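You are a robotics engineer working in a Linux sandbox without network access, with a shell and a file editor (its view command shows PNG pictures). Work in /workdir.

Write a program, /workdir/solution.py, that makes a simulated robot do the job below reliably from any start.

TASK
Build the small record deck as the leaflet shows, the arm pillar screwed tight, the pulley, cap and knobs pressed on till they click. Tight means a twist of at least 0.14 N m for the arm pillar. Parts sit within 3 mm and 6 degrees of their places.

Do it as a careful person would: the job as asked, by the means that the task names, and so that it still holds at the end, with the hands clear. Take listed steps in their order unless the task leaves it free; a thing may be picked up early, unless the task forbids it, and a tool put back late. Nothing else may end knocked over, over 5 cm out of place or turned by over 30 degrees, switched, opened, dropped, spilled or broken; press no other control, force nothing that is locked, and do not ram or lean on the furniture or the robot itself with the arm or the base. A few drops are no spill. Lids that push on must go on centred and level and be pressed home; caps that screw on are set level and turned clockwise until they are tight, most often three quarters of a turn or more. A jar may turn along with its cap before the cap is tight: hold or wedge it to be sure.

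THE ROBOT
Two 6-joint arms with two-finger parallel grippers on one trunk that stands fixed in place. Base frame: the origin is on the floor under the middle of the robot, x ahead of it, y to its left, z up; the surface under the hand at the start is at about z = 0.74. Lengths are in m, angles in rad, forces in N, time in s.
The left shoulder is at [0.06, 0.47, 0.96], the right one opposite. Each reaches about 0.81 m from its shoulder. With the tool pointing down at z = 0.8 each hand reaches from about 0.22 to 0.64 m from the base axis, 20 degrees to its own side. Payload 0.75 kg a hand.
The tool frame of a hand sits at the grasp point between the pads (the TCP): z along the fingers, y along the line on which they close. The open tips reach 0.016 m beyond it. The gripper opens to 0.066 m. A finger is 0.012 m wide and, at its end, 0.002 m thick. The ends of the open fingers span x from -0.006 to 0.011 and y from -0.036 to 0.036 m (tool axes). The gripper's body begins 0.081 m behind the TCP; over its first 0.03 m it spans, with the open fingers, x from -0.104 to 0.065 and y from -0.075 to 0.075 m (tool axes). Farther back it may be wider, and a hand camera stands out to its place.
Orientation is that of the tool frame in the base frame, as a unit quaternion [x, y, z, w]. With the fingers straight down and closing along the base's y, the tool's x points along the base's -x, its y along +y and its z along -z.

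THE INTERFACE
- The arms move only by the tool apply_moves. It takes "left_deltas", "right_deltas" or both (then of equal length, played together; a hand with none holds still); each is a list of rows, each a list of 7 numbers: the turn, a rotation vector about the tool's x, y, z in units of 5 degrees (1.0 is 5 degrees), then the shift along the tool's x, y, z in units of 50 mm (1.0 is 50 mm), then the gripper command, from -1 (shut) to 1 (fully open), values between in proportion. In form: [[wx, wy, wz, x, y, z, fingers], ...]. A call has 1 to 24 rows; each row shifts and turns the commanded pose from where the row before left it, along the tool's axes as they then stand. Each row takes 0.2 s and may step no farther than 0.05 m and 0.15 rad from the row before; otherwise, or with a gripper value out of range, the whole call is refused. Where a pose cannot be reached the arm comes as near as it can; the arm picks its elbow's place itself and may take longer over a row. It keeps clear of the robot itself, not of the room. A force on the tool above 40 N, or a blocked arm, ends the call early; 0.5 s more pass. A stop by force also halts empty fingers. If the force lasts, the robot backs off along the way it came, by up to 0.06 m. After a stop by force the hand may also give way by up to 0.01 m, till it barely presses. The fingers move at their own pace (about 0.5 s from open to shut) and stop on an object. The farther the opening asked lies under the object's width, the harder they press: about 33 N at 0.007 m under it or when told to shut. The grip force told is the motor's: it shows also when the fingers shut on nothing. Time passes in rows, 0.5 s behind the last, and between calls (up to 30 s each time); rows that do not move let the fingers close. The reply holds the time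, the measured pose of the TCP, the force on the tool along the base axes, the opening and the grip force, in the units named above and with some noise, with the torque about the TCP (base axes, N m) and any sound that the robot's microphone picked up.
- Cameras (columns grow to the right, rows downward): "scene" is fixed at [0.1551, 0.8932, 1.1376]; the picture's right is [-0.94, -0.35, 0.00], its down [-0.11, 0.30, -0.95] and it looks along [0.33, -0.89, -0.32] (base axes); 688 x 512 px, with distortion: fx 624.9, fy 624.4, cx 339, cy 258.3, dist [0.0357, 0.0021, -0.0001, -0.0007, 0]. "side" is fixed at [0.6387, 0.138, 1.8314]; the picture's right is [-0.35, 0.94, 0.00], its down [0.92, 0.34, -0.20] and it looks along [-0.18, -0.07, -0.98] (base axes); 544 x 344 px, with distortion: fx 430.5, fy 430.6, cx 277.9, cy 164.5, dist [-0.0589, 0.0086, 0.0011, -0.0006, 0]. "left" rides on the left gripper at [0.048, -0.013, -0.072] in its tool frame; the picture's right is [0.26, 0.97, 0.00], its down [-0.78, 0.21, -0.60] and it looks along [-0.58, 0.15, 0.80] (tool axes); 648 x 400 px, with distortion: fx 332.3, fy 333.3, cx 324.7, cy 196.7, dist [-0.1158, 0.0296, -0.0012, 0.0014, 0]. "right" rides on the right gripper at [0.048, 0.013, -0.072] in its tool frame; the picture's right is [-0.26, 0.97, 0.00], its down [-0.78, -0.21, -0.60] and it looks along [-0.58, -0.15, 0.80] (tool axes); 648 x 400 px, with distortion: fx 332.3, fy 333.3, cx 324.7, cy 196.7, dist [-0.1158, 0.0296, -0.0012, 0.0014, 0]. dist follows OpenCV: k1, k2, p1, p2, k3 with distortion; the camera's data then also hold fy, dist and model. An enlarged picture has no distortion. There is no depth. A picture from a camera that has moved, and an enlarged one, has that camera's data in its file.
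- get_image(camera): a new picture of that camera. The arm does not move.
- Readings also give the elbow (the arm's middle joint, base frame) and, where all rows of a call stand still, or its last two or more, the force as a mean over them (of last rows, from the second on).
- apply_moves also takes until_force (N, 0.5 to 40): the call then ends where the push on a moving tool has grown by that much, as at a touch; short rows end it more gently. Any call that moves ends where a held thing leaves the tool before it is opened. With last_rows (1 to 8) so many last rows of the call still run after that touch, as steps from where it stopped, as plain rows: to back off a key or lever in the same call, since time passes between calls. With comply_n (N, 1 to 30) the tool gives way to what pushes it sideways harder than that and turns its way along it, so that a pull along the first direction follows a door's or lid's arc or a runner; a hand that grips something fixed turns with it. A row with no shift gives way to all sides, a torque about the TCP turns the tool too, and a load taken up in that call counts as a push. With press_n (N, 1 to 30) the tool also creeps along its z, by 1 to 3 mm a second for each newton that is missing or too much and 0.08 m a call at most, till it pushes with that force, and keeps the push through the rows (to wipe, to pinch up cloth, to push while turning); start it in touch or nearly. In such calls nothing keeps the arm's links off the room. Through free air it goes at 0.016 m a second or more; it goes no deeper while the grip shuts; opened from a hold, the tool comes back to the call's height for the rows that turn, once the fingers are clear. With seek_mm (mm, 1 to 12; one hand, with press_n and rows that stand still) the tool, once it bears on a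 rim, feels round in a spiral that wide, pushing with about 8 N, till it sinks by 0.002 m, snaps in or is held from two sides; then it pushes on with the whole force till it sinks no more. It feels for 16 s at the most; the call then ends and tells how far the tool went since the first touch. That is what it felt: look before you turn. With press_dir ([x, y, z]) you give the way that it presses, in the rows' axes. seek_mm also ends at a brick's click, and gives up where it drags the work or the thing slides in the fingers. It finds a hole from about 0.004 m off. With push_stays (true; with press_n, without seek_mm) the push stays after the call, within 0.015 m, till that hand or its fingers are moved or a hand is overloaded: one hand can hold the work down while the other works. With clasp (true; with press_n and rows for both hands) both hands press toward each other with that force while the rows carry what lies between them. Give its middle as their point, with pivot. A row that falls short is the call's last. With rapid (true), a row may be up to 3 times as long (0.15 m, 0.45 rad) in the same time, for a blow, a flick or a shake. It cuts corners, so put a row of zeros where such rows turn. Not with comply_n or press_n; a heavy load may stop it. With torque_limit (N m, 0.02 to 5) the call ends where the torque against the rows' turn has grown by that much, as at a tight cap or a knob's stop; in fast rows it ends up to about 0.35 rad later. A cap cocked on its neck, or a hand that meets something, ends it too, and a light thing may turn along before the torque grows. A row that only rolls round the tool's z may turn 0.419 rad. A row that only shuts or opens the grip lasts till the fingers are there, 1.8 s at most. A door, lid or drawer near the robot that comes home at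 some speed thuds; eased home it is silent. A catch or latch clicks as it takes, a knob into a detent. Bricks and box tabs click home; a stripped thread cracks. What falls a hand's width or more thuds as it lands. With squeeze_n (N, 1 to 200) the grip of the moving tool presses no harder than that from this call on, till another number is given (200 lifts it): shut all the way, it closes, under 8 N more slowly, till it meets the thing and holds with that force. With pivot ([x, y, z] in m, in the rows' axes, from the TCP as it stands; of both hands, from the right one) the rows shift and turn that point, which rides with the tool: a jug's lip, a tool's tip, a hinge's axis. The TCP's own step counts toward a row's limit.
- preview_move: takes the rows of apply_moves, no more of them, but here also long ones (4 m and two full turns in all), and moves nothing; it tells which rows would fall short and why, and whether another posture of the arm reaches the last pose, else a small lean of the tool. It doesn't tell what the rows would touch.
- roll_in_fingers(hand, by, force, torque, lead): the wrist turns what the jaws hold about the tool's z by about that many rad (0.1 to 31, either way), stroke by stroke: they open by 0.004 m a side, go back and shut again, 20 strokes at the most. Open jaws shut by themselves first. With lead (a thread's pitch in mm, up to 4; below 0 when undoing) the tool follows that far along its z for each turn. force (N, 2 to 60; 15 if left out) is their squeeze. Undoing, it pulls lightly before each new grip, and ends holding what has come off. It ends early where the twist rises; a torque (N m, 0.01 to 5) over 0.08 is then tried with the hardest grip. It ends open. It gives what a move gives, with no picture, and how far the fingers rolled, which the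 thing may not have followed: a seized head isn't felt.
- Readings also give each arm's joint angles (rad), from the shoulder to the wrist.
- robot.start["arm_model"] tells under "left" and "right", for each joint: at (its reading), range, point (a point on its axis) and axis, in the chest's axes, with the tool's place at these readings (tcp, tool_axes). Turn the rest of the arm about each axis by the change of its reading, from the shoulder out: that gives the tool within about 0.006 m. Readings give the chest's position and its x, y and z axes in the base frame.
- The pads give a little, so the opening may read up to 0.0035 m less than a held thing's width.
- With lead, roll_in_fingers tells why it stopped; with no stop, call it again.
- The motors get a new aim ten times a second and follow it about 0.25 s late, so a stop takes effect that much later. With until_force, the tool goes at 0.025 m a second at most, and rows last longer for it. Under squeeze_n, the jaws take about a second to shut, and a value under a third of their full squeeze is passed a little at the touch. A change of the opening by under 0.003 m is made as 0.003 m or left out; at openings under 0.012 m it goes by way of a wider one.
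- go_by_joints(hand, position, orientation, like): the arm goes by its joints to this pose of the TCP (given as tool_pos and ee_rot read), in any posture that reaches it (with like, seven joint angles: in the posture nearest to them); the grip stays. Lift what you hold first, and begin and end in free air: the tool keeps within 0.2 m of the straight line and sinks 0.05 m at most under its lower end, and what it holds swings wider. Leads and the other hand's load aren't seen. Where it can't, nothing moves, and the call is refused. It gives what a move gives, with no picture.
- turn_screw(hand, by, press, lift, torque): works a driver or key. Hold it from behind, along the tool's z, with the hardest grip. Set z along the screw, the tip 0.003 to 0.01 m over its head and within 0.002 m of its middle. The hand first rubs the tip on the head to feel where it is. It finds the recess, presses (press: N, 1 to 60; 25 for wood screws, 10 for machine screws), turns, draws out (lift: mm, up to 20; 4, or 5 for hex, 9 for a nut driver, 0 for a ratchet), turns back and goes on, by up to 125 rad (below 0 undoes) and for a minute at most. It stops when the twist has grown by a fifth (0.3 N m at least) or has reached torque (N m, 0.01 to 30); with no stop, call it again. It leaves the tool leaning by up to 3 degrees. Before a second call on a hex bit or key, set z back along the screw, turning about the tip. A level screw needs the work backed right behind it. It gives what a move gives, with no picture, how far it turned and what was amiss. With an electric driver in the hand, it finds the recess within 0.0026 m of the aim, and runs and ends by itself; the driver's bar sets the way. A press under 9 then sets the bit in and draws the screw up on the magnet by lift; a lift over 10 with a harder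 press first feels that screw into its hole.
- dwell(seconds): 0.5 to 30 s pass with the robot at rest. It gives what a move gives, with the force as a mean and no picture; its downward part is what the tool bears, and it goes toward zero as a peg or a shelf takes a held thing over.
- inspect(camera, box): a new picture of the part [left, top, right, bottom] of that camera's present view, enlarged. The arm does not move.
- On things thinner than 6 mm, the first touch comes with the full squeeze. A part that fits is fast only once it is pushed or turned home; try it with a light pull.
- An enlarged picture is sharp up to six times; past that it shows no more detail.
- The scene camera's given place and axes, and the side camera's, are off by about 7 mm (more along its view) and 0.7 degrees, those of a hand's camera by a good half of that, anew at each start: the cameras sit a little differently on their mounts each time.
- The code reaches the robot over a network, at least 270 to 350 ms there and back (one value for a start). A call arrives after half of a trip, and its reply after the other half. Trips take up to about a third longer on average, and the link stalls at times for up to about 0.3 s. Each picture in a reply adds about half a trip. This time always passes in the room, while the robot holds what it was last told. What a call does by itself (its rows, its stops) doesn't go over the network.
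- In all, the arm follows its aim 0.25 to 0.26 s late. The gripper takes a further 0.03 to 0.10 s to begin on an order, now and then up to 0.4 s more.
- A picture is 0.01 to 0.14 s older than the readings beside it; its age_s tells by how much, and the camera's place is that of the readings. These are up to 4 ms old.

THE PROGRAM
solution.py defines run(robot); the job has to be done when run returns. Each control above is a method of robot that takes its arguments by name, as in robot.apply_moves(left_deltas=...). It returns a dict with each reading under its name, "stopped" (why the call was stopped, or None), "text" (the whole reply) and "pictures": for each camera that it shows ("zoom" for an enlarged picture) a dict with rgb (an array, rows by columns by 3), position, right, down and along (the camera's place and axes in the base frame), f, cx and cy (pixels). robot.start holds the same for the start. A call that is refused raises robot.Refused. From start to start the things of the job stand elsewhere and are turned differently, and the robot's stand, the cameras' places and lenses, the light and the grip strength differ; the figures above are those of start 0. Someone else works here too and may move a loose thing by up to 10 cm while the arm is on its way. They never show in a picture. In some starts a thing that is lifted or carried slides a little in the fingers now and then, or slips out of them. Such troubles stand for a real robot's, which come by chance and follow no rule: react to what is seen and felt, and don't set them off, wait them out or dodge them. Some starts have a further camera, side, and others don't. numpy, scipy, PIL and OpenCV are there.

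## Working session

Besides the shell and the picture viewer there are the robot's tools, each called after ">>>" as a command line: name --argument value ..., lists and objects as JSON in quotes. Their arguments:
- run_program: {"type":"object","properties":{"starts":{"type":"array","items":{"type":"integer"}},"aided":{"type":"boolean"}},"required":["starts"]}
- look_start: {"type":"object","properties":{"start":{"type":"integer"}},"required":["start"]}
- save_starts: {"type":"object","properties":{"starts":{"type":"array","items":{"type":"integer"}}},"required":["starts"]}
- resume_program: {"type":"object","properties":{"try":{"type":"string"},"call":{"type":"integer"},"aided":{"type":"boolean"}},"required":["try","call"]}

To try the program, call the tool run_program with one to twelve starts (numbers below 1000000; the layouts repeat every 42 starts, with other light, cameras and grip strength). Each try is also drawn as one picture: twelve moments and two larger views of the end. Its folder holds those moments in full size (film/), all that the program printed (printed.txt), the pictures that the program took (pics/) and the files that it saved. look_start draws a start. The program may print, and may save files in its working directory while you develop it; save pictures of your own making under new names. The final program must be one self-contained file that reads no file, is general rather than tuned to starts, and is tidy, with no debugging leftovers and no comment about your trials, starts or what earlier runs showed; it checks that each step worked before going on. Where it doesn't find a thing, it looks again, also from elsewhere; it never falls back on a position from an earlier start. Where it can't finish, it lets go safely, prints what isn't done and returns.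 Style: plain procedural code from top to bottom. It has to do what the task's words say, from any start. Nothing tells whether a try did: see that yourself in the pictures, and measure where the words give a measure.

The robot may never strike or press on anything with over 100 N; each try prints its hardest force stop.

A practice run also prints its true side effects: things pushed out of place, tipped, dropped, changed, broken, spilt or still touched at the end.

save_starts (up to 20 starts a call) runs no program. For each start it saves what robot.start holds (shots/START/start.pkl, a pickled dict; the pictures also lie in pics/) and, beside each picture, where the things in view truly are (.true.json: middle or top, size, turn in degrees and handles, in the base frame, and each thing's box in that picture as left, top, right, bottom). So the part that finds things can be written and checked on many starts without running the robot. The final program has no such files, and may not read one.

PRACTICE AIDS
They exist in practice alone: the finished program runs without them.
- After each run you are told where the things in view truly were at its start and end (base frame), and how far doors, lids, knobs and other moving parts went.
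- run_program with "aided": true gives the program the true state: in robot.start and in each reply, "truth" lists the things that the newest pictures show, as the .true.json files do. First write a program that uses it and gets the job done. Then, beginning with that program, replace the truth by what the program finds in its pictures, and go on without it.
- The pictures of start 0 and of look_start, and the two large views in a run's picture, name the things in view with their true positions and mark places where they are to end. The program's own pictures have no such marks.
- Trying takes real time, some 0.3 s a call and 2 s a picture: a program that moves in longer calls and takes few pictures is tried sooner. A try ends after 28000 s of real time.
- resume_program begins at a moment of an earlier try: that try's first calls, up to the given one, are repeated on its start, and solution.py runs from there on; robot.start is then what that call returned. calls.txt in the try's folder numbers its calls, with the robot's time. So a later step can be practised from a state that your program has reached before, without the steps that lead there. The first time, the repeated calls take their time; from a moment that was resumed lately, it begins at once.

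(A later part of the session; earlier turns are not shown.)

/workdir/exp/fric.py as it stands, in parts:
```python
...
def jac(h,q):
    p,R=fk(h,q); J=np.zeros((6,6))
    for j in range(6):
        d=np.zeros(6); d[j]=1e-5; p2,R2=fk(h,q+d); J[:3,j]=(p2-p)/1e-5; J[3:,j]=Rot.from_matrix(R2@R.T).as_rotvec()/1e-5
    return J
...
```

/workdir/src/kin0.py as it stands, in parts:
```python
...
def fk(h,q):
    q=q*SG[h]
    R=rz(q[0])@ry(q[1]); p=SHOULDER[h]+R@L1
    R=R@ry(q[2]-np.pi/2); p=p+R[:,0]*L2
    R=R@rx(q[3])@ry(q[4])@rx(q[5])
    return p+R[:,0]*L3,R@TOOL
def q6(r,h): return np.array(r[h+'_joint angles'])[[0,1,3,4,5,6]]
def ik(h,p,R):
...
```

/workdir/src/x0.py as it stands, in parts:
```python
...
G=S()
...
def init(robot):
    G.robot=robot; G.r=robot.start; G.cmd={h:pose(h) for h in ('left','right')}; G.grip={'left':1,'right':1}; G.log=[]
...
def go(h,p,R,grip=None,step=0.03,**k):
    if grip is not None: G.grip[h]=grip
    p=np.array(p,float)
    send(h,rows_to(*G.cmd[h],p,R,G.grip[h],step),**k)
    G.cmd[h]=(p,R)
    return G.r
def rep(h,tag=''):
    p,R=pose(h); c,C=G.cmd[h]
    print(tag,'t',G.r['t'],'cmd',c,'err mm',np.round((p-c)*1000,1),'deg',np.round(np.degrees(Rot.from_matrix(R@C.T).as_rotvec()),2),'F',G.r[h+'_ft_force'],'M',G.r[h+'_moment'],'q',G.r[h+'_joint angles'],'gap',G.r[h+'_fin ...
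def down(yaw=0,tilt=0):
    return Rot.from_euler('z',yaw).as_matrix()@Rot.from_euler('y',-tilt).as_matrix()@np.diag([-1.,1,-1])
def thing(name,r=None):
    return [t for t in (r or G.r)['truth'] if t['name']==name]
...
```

View /workdir/tmp/a.png

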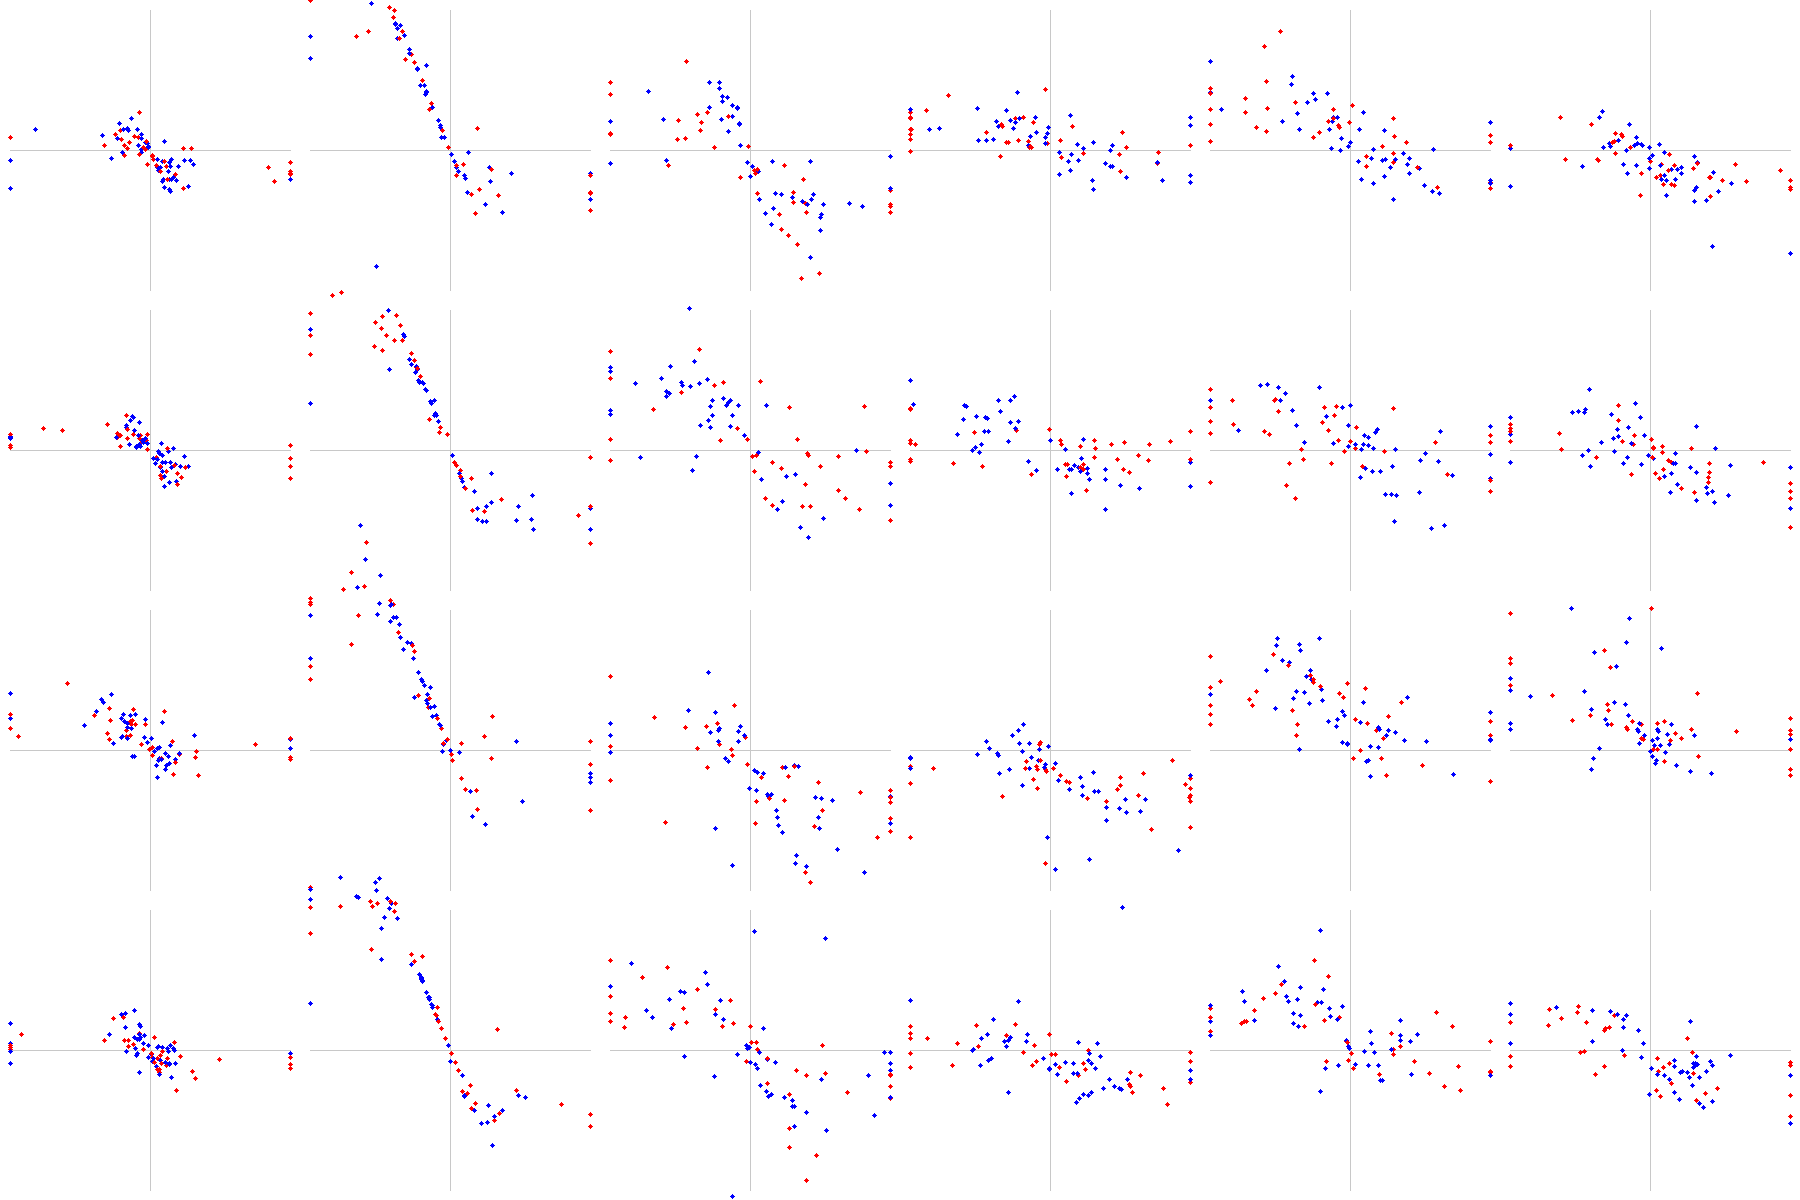

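View /workdir/tmp/b.png

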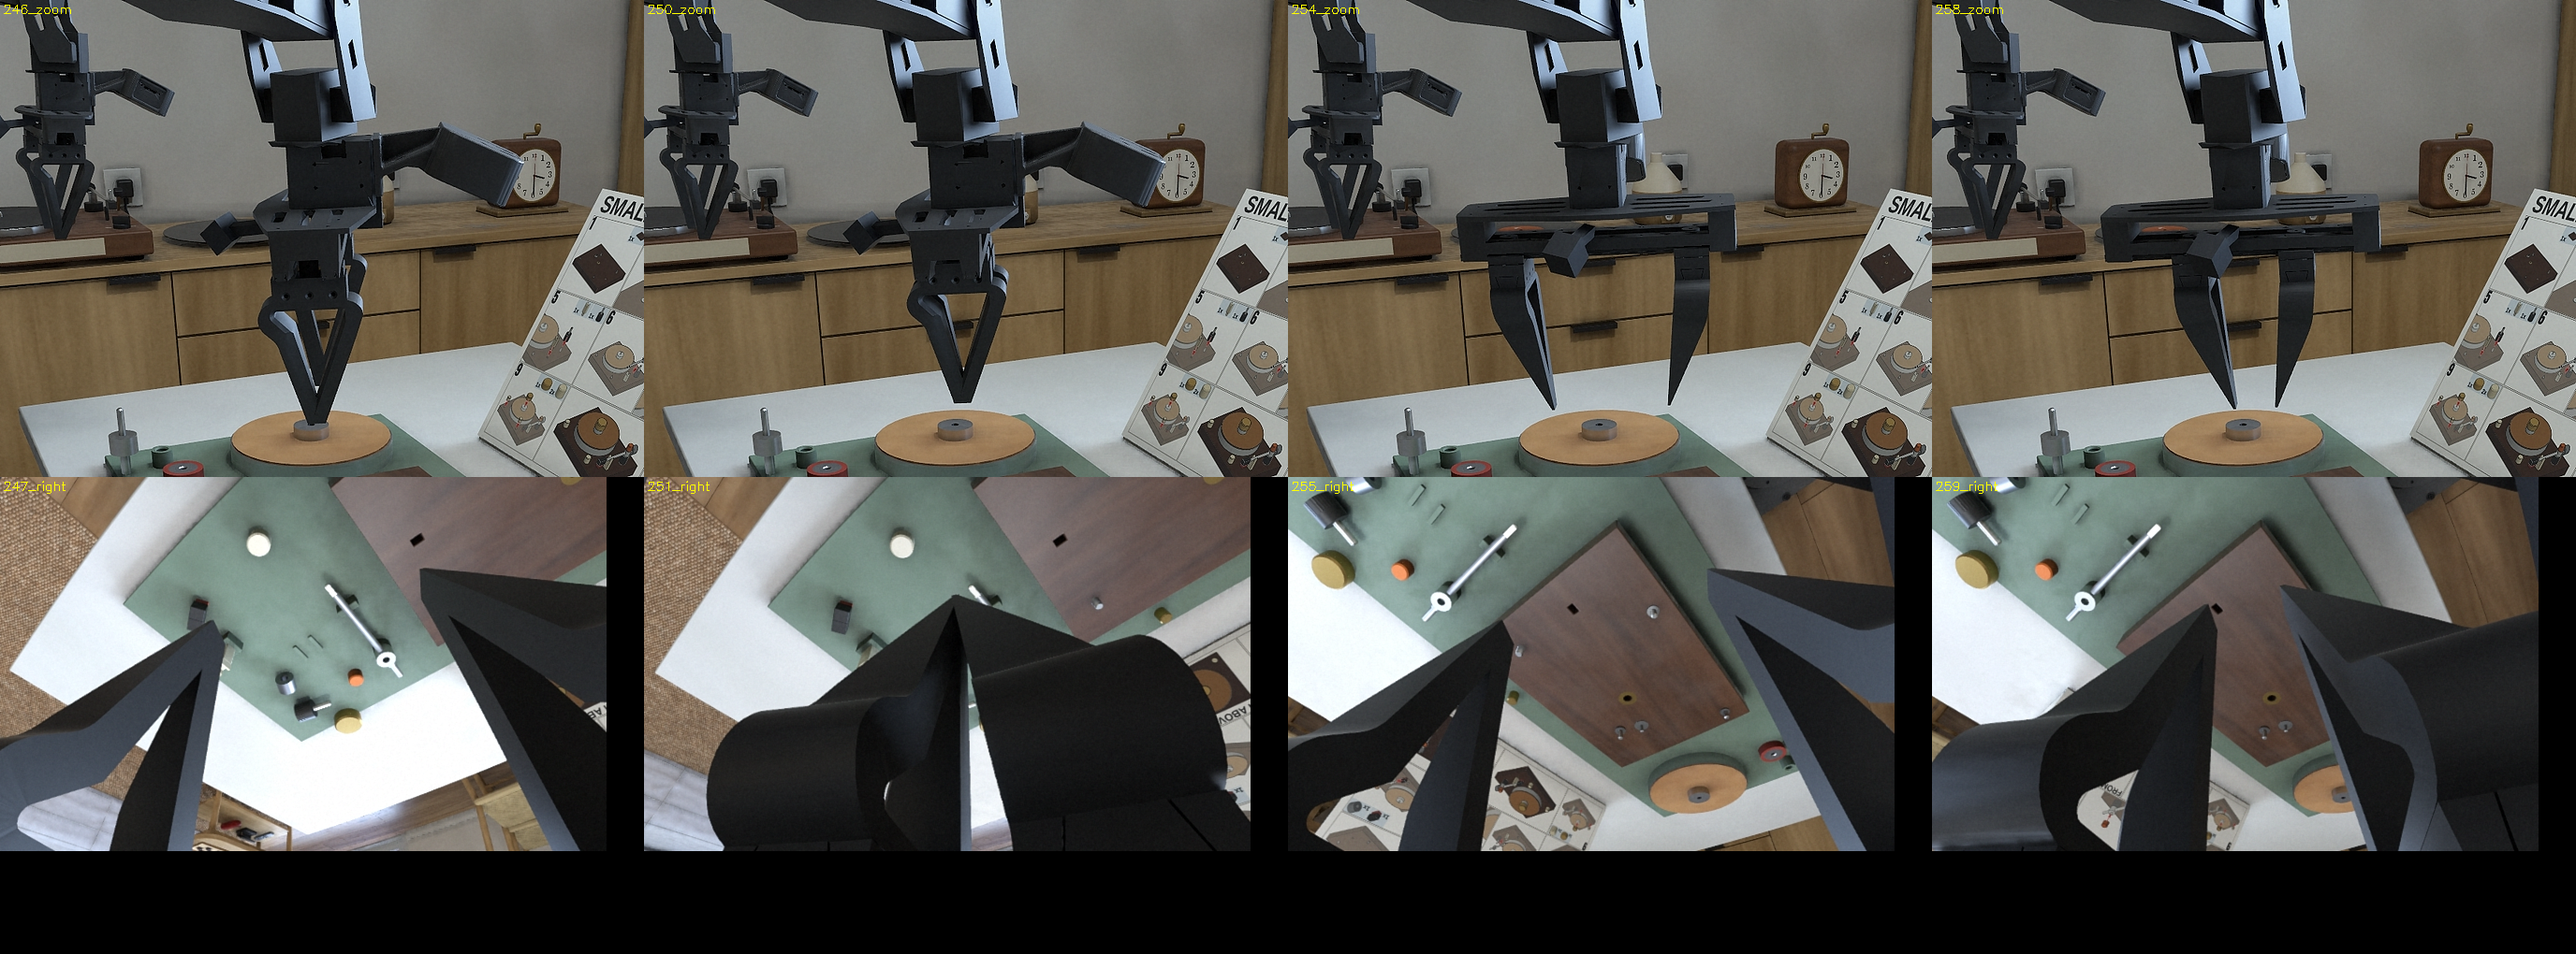

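```bash
cd /workdir; cat > exp/fric2.py <<'EOF'
exec(open('exp/fric.py').read().split('img=')[0])
from scipy.optimize import least_squares
img=np.full((1200,1800,3),255,np.uint8)
for si,run in enumerate(('005_start5','005_start9')):
  D=pickle.load(open(f'runs/{run}/D.pkl','rb')); st0=pickle.load(open(f'runs/{run}/log.pkl','rb'))[0]['reply']
  for hi,h in enumerate(('right','left')):
    d=[x for x in D if x[0]==h]
    p0=np.array(st0[h+'_tool_pos']);R0=Rot.from_quat(st0[h+'_ee_rot']).as_matrix()
    PR=[fk(h,x[1]) for x in d]; st=np.array([x[2] for x in d])
    M=np.array([q6(x[3],h) for x in d])
    def cmds(z):
        Rr=Rot.from_rotvec(z[3:6]).as_matrix()
        return np.array([ik(h,p0+z[:3]+Rr@(p-p0),Rr@R) for p,R in PR])
    def res(z):
        Q=cmds(z); lo=z[6:12]; hi_=z[12:18]
        pred=np.clip(M[:-1],Q[1:]+lo,Q[1:]+hi_)
        return np.r_[((M[1:]-pred)*1000).ravel(),z[:3]*100]
    z=least_squares(res,np.r_[np.zeros(6),-0.005*np.ones(6),0.005*np.ones(6)],x_scale=0.01).x
    r=res(z)[:-3].reshape(-1,6)
    print(run,h,'dp',z[:3]*1000,'dr',np.degrees(z[3:6]),'start rot',np.degrees(Rot.from_matrix(down()@R0.T).as_rotvec())); print('  lo',z[6:12]*1000,'\n  hi',z[12:]*1000,'\n  std',r.std(0))
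    Q=cmds(z);E=M-Q; need=Q[1:]-M[:-1]
    Tq=np.array([jac(h,m).T@np.r_[x[3][h+'_ft_force'],x[3][h+'_moment']] for m,x in zip(M,d)])
    for j in range(6):
        A=np.c_[E[:,j],np.ones(len(E))]; k=np.linalg.lstsq(A,Tq[:,j],rcond=None)[0]
        print('  kp',k,'res %.2f of %.2f'%((Tq[:,j]-A@k).std(),Tq[:,j].std()),end='')
        o=np.array([j*300+150,(si*2+hi)*300+150])
        cv2.line(img,tuple(o-[140,0]),tuple(o+[140,0]),(200,200,200)); cv2.line(img,tuple(o-[0,140]),tuple(o+[0,140]),(200,200,200))
        for a,b,ss in zip(need[:,j],E[1:,j]*1000,st[1:]):
            cv2.circle(img,(int(o[0]+np.clip(a*2000,-140,140)),int(o[1]-b*5)),2,(0,0,255) if ss else (255,0,0),-1)
    print()
cv2.imwrite('tmp/a.png',img)
EOF
python3 exp/fric2.py
```

```text
005_start5 right dp [-0.085  -0.0992  6.623 ] dr [ 0.7368 -0.6736 -0.0473] start rot [ 0.4584 -0.3438  0.    ]
  lo [-4.07    3.8434 -2.641  -1.1421 -5.4149 -6.8609] 
  hi [ 2.1067 42.6199 16.145   4.7862  5.7963 -0.2349] 
  std [2.2476 3.3397 4.571  2.5748 4.3728 3.1661]
  kp [25.9049 -0.008 ] res 0.27 of 0.29  kp [13.5729  0.0027] res 0.83 of 0.86  kp [124.4738  -0.6918] res 1.20 of 1.68  kp [ 3.7301 -0.0027] res 0.12 of 0.12  kp [15.7932 -0.0405] res 1.09 of 1.10  kp [1.7828 0.0048] res 0.03 of 0.03
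005_start5 left dp [-1.2651  1.5646  7.3964] dr [-0.7334 -0.2046  0.305 ] start rot [-0.5729 -0.4584  0.1146]
  lo [-2.3541  5.8187 -5.6755 -7.0455 -7.4593 -7.7323] 
  hi [ 4.1017 41.6066  9.9983 -0.3407 -0.1075  0.3196] 
  std [1.9818 3.2222 6.058  3.2314 5.3834 3.5451]
  kp [32.2383 -0.0177] res 0.30 of 0.32  kp [9.6692 0.1216] res 0.75 of 0.76  kp [117.285   -0.1697] res 1.19 of 1.62  kp [6.5343 0.0313] res 0.14 of 0.14  kp [-32.2205  -0.1017] res 0.99 of 1.01  kp [1.2474 0.0025] res 0.03 of 0.03
005_start9 right dp [0.4578 0.3867 6.2912] dr [-0.1759 -0.8909 -0.0657] start rot [ 0.3438 -0.4584 -0.2292]
  lo [-2.5611 -1.5962 -0.5465  6.1725 -8.6443 -3.5441] 
  hi [ 3.396  33.7701 15.2122 12.2438  1.7959  1.4346] 
  std [2.7548 3.6783 5.4278 3.4768 4.3213 4.2146]
  kp [16.7481 -0.0108] res 0.30 of 0.31  kp [12.0061  0.0577] res 0.72 of 0.74  kp [113.1545  -0.704 ] res 1.07 of 1.48  kp [ 3.3804 -0.034 ] res 0.13 of 0.13  kp [3.7102 0.0228] res 1.00 of 1.00  kp [1.5928 0.005 ] res 0.03 of 0.03
005_start9 left dp [ 0.1935 -0.2519  6.8576] dr [-0.8424 -0.369   0.084 ] start rot [-0.5729 -0.4584  0.1146]
  lo [-1.2396  0.7705 -4.3714 -8.1795 -3.0358 -5.0035] 
  hi [ 3.3778 40.4183 13.1608 -1.8768  6.1367  3.8954] 
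  std [2.2268 3.9104 6.5335 2.7445 4.5787 3.5358]
  kp [10.4419 -0.0467] res 0.31 of 0.31  kp [14.6105 -0.1023] res 0.96 of 0.99  kp [92.4461 -0.5289] res 1.43 of 1.73  kp [2.1764 0.028 ] res 0.12 of 0.12  kp [-9.3888 -0.1188] res 1.17 of 1.17  kp [2.4534 0.001 ] res 0.03 of 0.03
```

```bash
cd /workdir; cat src/x0.py src/kin0.py > solution.py; cat >> solution.py <<'EOF'
def run(robot):
    init(robot); h='right'
    c=np.array(thing('deck plinth')[0]['centre'])
    R=down(np.pi/2,0.15)
    p=c+[-0.03,-0.165,0]
    go(h,[p[0],p[1],0.9],R,-1); go(h,[p[0],p[1],0.83],R); rep(h)
    robot.get_image(camera='scene')
    go(h,[p[0],p[1],0.79],R,step=0.01); rep(h)
    robot.get_image(camera='scene')
    for i in range(11):
        go(h,G.cmd[h][0]+[0,0.01,0],R,step=0.003); rep(h); print(thing('deck plinth'))
    robot.get_image(camera='scene')
    go(h,G.cmd[h][0]+[0,-0.02,0],R); go(h,G.cmd[h][0]+[0,0,0.12],R)
EOF
```

```text
(no output)
```

>>> run_program --starts '[8]' --aided true

```text
start 8: the program ran to its end; ended at 29 s after 19 calls; force stops 0; side effects: none; picture: runs/006_start8/film.png
truly, at the start (base frame, m): deck plinth middle [0.455, -0.085, 0.776], turned -90.0 degrees; idler wheel middle [0.306, 0.137, 0.756], turned -93.0 degrees; platter spindle middle [0.425, 0.304, 0.785], turned -178.0 degrees; deck platter middle [0.545, 0.22, 0.767], turned -176.0 degrees; record weight middle [0.511, -0.389, 0.758], turned -72.0 degrees; arm rest middle [0.42, -0.42, 0.776], turned -90.0 degrees; tone arm middle [0.503, -0.28, 0.77], turned -90.0 degrees; counterweight middle [0.618, -0.389, 0.762], turned 101.0 degrees; headshell middle [0.529, -0.316, 0.76], turned 88.0 degrees; motor pulley middle [0.587, 0.097, 0.757], turned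 -88.0 degrees; arm pillar middle [0.323, -0.421, 0.763], turned -47.0 degrees; pivot cap middle [0.353, -0.328, 0.757], turned 5.0 degrees; deck knob middle [0.328, -0.045, 0.758], turned 117.0 degrees; deck knob middle [0.318, -0.374, 0.758], turned -169.0 degrees; record deck parts board middle [0.465, -0.085, 0.756], turned -90.0 degrees
truly, at the end (base frame, m): deck plinth middle [0.467, -0.012, 0.776], turned -91.0 degrees; idler wheel middle [0.306, 0.137, 0.756], turned -93.0 degrees; platter spindle middle [0.425, 0.304, 0.785], turned -178.0 degrees; deck platter middle [0.545, 0.22, 0.767], turned -176.0 degrees; record weight middle [0.511, -0.389, 0.758], turned -72.0 degrees; arm rest middle [0.42, -0.42, 0.776], turned -90.0 degrees; tone arm middle [0.503, -0.28, 0.77], turned -90.0 degrees; counterweight middle [0.619, -0.389, 0.762], turned 101.0 degrees; headshell middle [0.529, -0.315, 0.76], turned 88.0 degrees; motor pulley middle [0.587, 0.097, 0.757], turned -88.0 degrees; arm pillar middle [0.322, -0.422, 0.763], turned -141.0 degrees; pivot cap middle [0.353, -0.328, 0.757], turned 5.0 degrees; deck knob middle [0.328, -0.045, 0.758], turned 117.0 degrees; deck knob middle [0.318, -0.374, 0.758], turned -169.0 degrees; record deck parts board middle [0.465, -0.085, 0.756], turned -90.0 degrees; record deck leaflet middle [0.77, -0.139, 0.873], turned -94.0 degrees
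 gap 0.0 None
[{'name': 'deck plinth', 'centre': [0.457, -0.08, 0.776], 'size': [0.28, 0.2, 0.052], 'yaw': -90.0, 'tilt': 0, 'foot_top_z': [0.75, 0.802]}]
 t 15.8 cmd [ 0.425 -0.2    0.79 ] err mm [  5.  -13.8   3.6] deg [-0.73  0.14 -0.72] F [-8.2, -16.5, 7.1] M [0.03, -0.09, 0.03] q [0.553, 0.545, 0.0, 1.73, 0.161, 0.801, -1.114] gap 0.0 None
[{'name': 'deck plinth', 'centre': [0.459, -0.071, 0.776], 'size': [0.28, 0.2, 0.052], 'yaw': -90.0, 'tilt': 0, 'foot_top_z': [0.75, 0.802]}]
 t 17.4 cmd [ 0.425 -0.19   0.79 ] err mm [  6.5 -15.3   3.8] deg [-0.72 -0.02 -0.81] F [-7.6, -18.8, 8.4] M [0.07, -0.11, 0.05] q [0.569, 0.559, 0.0, 1.703, 0.157, 0.81, -1.093] gap 0.0 None
[{'name': 'deck plinth', 'centre': [0.46, -0.062, 0.776], 'size': [0.28, 0.2, 0.052], 'yaw': -90.0, 'tilt': 0, 'foot_top_z': [0.75, 0.802]}]
 t 19.1 cmd [ 0.425 -0.18   0.79 ] err mm [  7.2 -14.9   3.8] deg [-0.64 -0.1  -0.82] F [-7.8, -19.0, 10.1] M [0.03, -0.05, -0.03] q [0.588, 0.574, 0.0, 1.674, 0.152, 0.82, -1.068] gap 0.0 None
[{'name': 'deck plinth', 'centre': [0.462, -0.052, 0.776], 'size': [0.28, 0.2, 0.052], 'yaw': -90.0, 'tilt': 0, 'foot_top_z': [0.75, 0.802]}]
 t 20.7 cmd [ 0.425 -0.17   0.79 ] err mm [  7.8 -13.9   4.2] deg [-0.73 -0.18 -0.91] F [-6.4, -18.9, 9.1] M [0.02, -0.2, -0.05] q [0.607, 0.59, 0.0, 1.642, 0.148, 0.833, -1.042] gap 0.0 None
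[{'name': 'deck plinth', 'centre': [0.463, -0.041, 0.776], 'size': [0.28, 0.2, 0.052], 'yaw': -90.0, 'tilt': 0, 'foot_top_z': [0.75, 0.802]}]
 t 22.4 cmd [ 0.425 -0.16   0.79 ] err mm [  8.4 -14.8   4.5] deg [-0.81 -0.08 -1.06] F [-6.9, -19.3, 10.2] M [-0.02, -0.11, -0.06] q [0.625, 0.604, 0.0, 1.613, 0.143, 0.846, -1.018] gap 0.0 None
[{'name': 'deck plinth', 'centre': [0.464, -0.032, 0.776], 'size': [0.28, 0.2, 0.052], 'yaw': -90.0, 'tilt': 0, 'foot_top_z': [0.75, 0.802]}]
 t 24.0 cmd [ 0.425 -0.15   0.79 ] err mm [  8.8 -15.3   4.6] deg [-0.81 -0.24 -1.07] F [-8.6, -21.0, 10.8] M [0.04, -0.17, -0.04] q [0.641, 0.62, 0.0, 1.581, 0.138, 0.86, -0.998] gap 0.0 None
[{'name': 'deck plinth', 'centre': [0.465, -0.023, 0.776], 'size': [0.28, 0.2, 0.052], 'yaw': -90.0, 'tilt': 0, 'foot_top_z': [0.75, 0.802]}]
 t 25.6 cmd [ 0.425 -0.14   0.79 ] err mm [  9.4 -14.4   4.8] deg [-0.65 -0.24 -1.07] F [-7.5, -18.1, 8.1] M [0.02, -0.2, -0.07] q [0.658, 0.637, 0.0, 1.548, 0.136, 0.871, -0.977] gap 0.0 None
[{'name': 'deck plinth', 'centre': [0.467, -0.012, 0.776], 'size': [0.28, 0.2, 0.052], 'yaw': -91.0, 'tilt': 0, 'foot_top_z': [0.75, 0.802]}]
```

```bash
cd /workdir; cut -c1-150 runs/006_start8/printed.txt
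```

```text
 t 4.9 cmd [ 0.425 -0.25   0.83 ] err mm [1.5 2.6 6.7] deg [ 0.49 -0.32 -0.02] F [2.0, 0.7, 2.2] M [-0.07, 0.13, 0.02] q [0.482, 0.401, 0.0, 1.81, 0.1
 t 7.2 cmd [ 0.425 -0.25   0.79 ] err mm [2.9 3.3 6.5] deg [ 0.57 -0.4  -0.03] F [0.8, 1.2, 2.9] M [-0.06, 0.11, 0.01] q [0.482, 0.489, 0.0, 1.827, 0.
 t 9.3 cmd [ 0.425 -0.24   0.79 ] err mm [0.5 0.  2.4] deg [ 0.41 -0.07 -0.17] F [-5.5, -3.4, 0.8] M [0.07, -0.14, -0.04] q [0.497, 0.501, 0.0, 1.82, 
[{'name': 'deck plinth', 'centre': [0.455, -0.085, 0.776], 'size': [0.28, 0.2, 0.052], 'yaw': -90.0, 'tilt': 0, 'foot_top_z': [0.75, 0.802]}]
 t 10.9 cmd [ 0.425 -0.23   0.79 ] err mm [-0.3  0.7  2.7] deg [ 0.41 -0.07 -0.09] F [-4.5, -3.2, 1.7] M [0.08, -0.13, -0.05] q [0.522, 0.513, 0.0, 1.
[{'name': 'deck plinth', 'centre': [0.455, -0.085, 0.776], 'size': [0.28, 0.2, 0.052], 'yaw': -90.0, 'tilt': 0, 'foot_top_z': [0.75, 0.802]}]
 t 12.5 cmd [ 0.425 -0.22   0.79 ] err mm [ 0.2 -8.7  2.9] deg [-0.4   0.44 -0.45] F [-12.4, -13.4, 8.2] M [0.07, -0.14, -0.01] q [0.527, 0.52, 0.0, 1
[{'name': 'deck plinth', 'centre': [0.455, -0.085, 0.776], 'size': [0.28, 0.2, 0.052], 'yaw': -90.0, 'tilt': 0, 'foot_top_z': [0.75, 0.802]}]
 t 14.2 cmd [ 0.425 -0.21   0.79 ] err mm [  3.5 -13.    2.9] deg [-0.73  0.28 -0.55] F [-11.3, -19.2, 10.6] M [0.03, 0.04, 0.03] q [0.536, 0.532, 0.0
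[{'name': 'deck plinth', 'centre': [0.457, -0.08, 0.776], 'size': [0.28, 0.2, 0.052], 'yaw': -90.0, 'tilt': 0, 'foot_top_z': [0.75, 0.802]}]
 t 15.8 cmd [ 0.425 -0.2    0.79 ] err mm [  5.  -13.8   3.6] deg [-0.73  0.14 -0.72] F [-8.2, -16.5, 7.1] M [0.03, -0.09, 0.03] q [0.553, 0.545, 0.0,
[{'name': 'deck plinth', 'centre': [0.459, -0.071, 0.776], 'size': [0.28, 0.2, 0.052], 'yaw': -90.0, 'tilt': 0, 'foot_top_z': [0.75, 0.802]}]
 t 17.4 cmd [ 0.425 -0.19   0.79 ] err mm [  6.5 -15.3   3.8] deg [-0.72 -0.02 -0.81] F [-7.6, -18.8, 8.4] M [0.07, -0.11, 0.05] q [0.569, 0.559, 0.0,
[{'name': 'deck plinth', 'centre': [0.46, -0.062, 0.776], 'size': [0.28, 0.2, 0.052], 'yaw': -90.0, 'tilt': 0, 'foot_top_z': [0.75, 0.802]}]
 t 19.1 cmd [ 0.425 -0.18   0.79 ] err mm [  7.2 -14.9   3.8] deg [-0.64 -0.1  -0.82] F [-7.8, -19.0, 10.1] M [0.03, -0.05, -0.03] q [0.588, 0.574, 0.
[{'name': 'deck plinth', 'centre': [0.462, -0.052, 0.776], 'size': [0.28, 0.2, 0.052], 'yaw': -90.0, 'tilt': 0, 'foot_top_z': [0.75, 0.802]}]
 t 20.7 cmd [ 0.425 -0.17   0.79 ] err mm [  7.8 -13.9   4.2] deg [-0.73 -0.18 -0.91] F [-6.4, -18.9, 9.1] M [0.02, -0.2, -0.05] q [0.607, 0.59, 0.0, 
[{'name': 'deck plinth', 'centre': [0.463, -0.041, 0.776], 'size': [0.28, 0.2, 0.052], 'yaw': -90.0, 'tilt': 0, 'foot_top_z': [0.75, 0.802]}]
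 t 22.4 cmd [ 0.425 -0.16   0.79 ] err mm [  8.4 -14.8   4.5] deg [-0.81 -0.08 -1.06] F [-6.9, -19.3, 10.2] M [-0.02, -0.11, -0.06] q [0.625, 0.604, 0
[{'name': 'deck plinth', 'centre': [0.464, -0.032, 0.776], 'size': [0.28, 0.2, 0.052], 'yaw': -90.0, 'tilt': 0, 'foot_top_z': [0.75, 0.802]}]
 t 24.0 cmd [ 0.425 -0.15   0.79 ] err mm [  8.8 -15.3   4.6] deg [-0.81 -0.24 -1.07] F [-8.6, -21.0, 10.8] M [0.04, -0.17, -0.04] q [0.641, 0.62, 0.0
[{'name': 'deck plinth', 'centre': [0.465, -0.023, 0.776], 'size': [0.28, 0.2, 0.052], 'yaw': -90.0, 'tilt': 0, 'foot_top_z': [0.75, 0.802]}]
 t 25.6 cmd [ 0.425 -0.14   0.79 ] err mm [  9.4 -14.4   4.8] deg [-0.65 -0.24 -1.07] F [-7.5, -18.1, 8.1] M [0.02, -0.2, -0.07] q [0.658, 0.637, 0.0,
[{'name': 'deck plinth', 'centre': [0.467, -0.012, 0.776], 'size': [0.28, 0.2, 0.052], 'yaw': -91.0, 'tilt': 0, 'foot_top_z': [0.75, 0.802]}]
```

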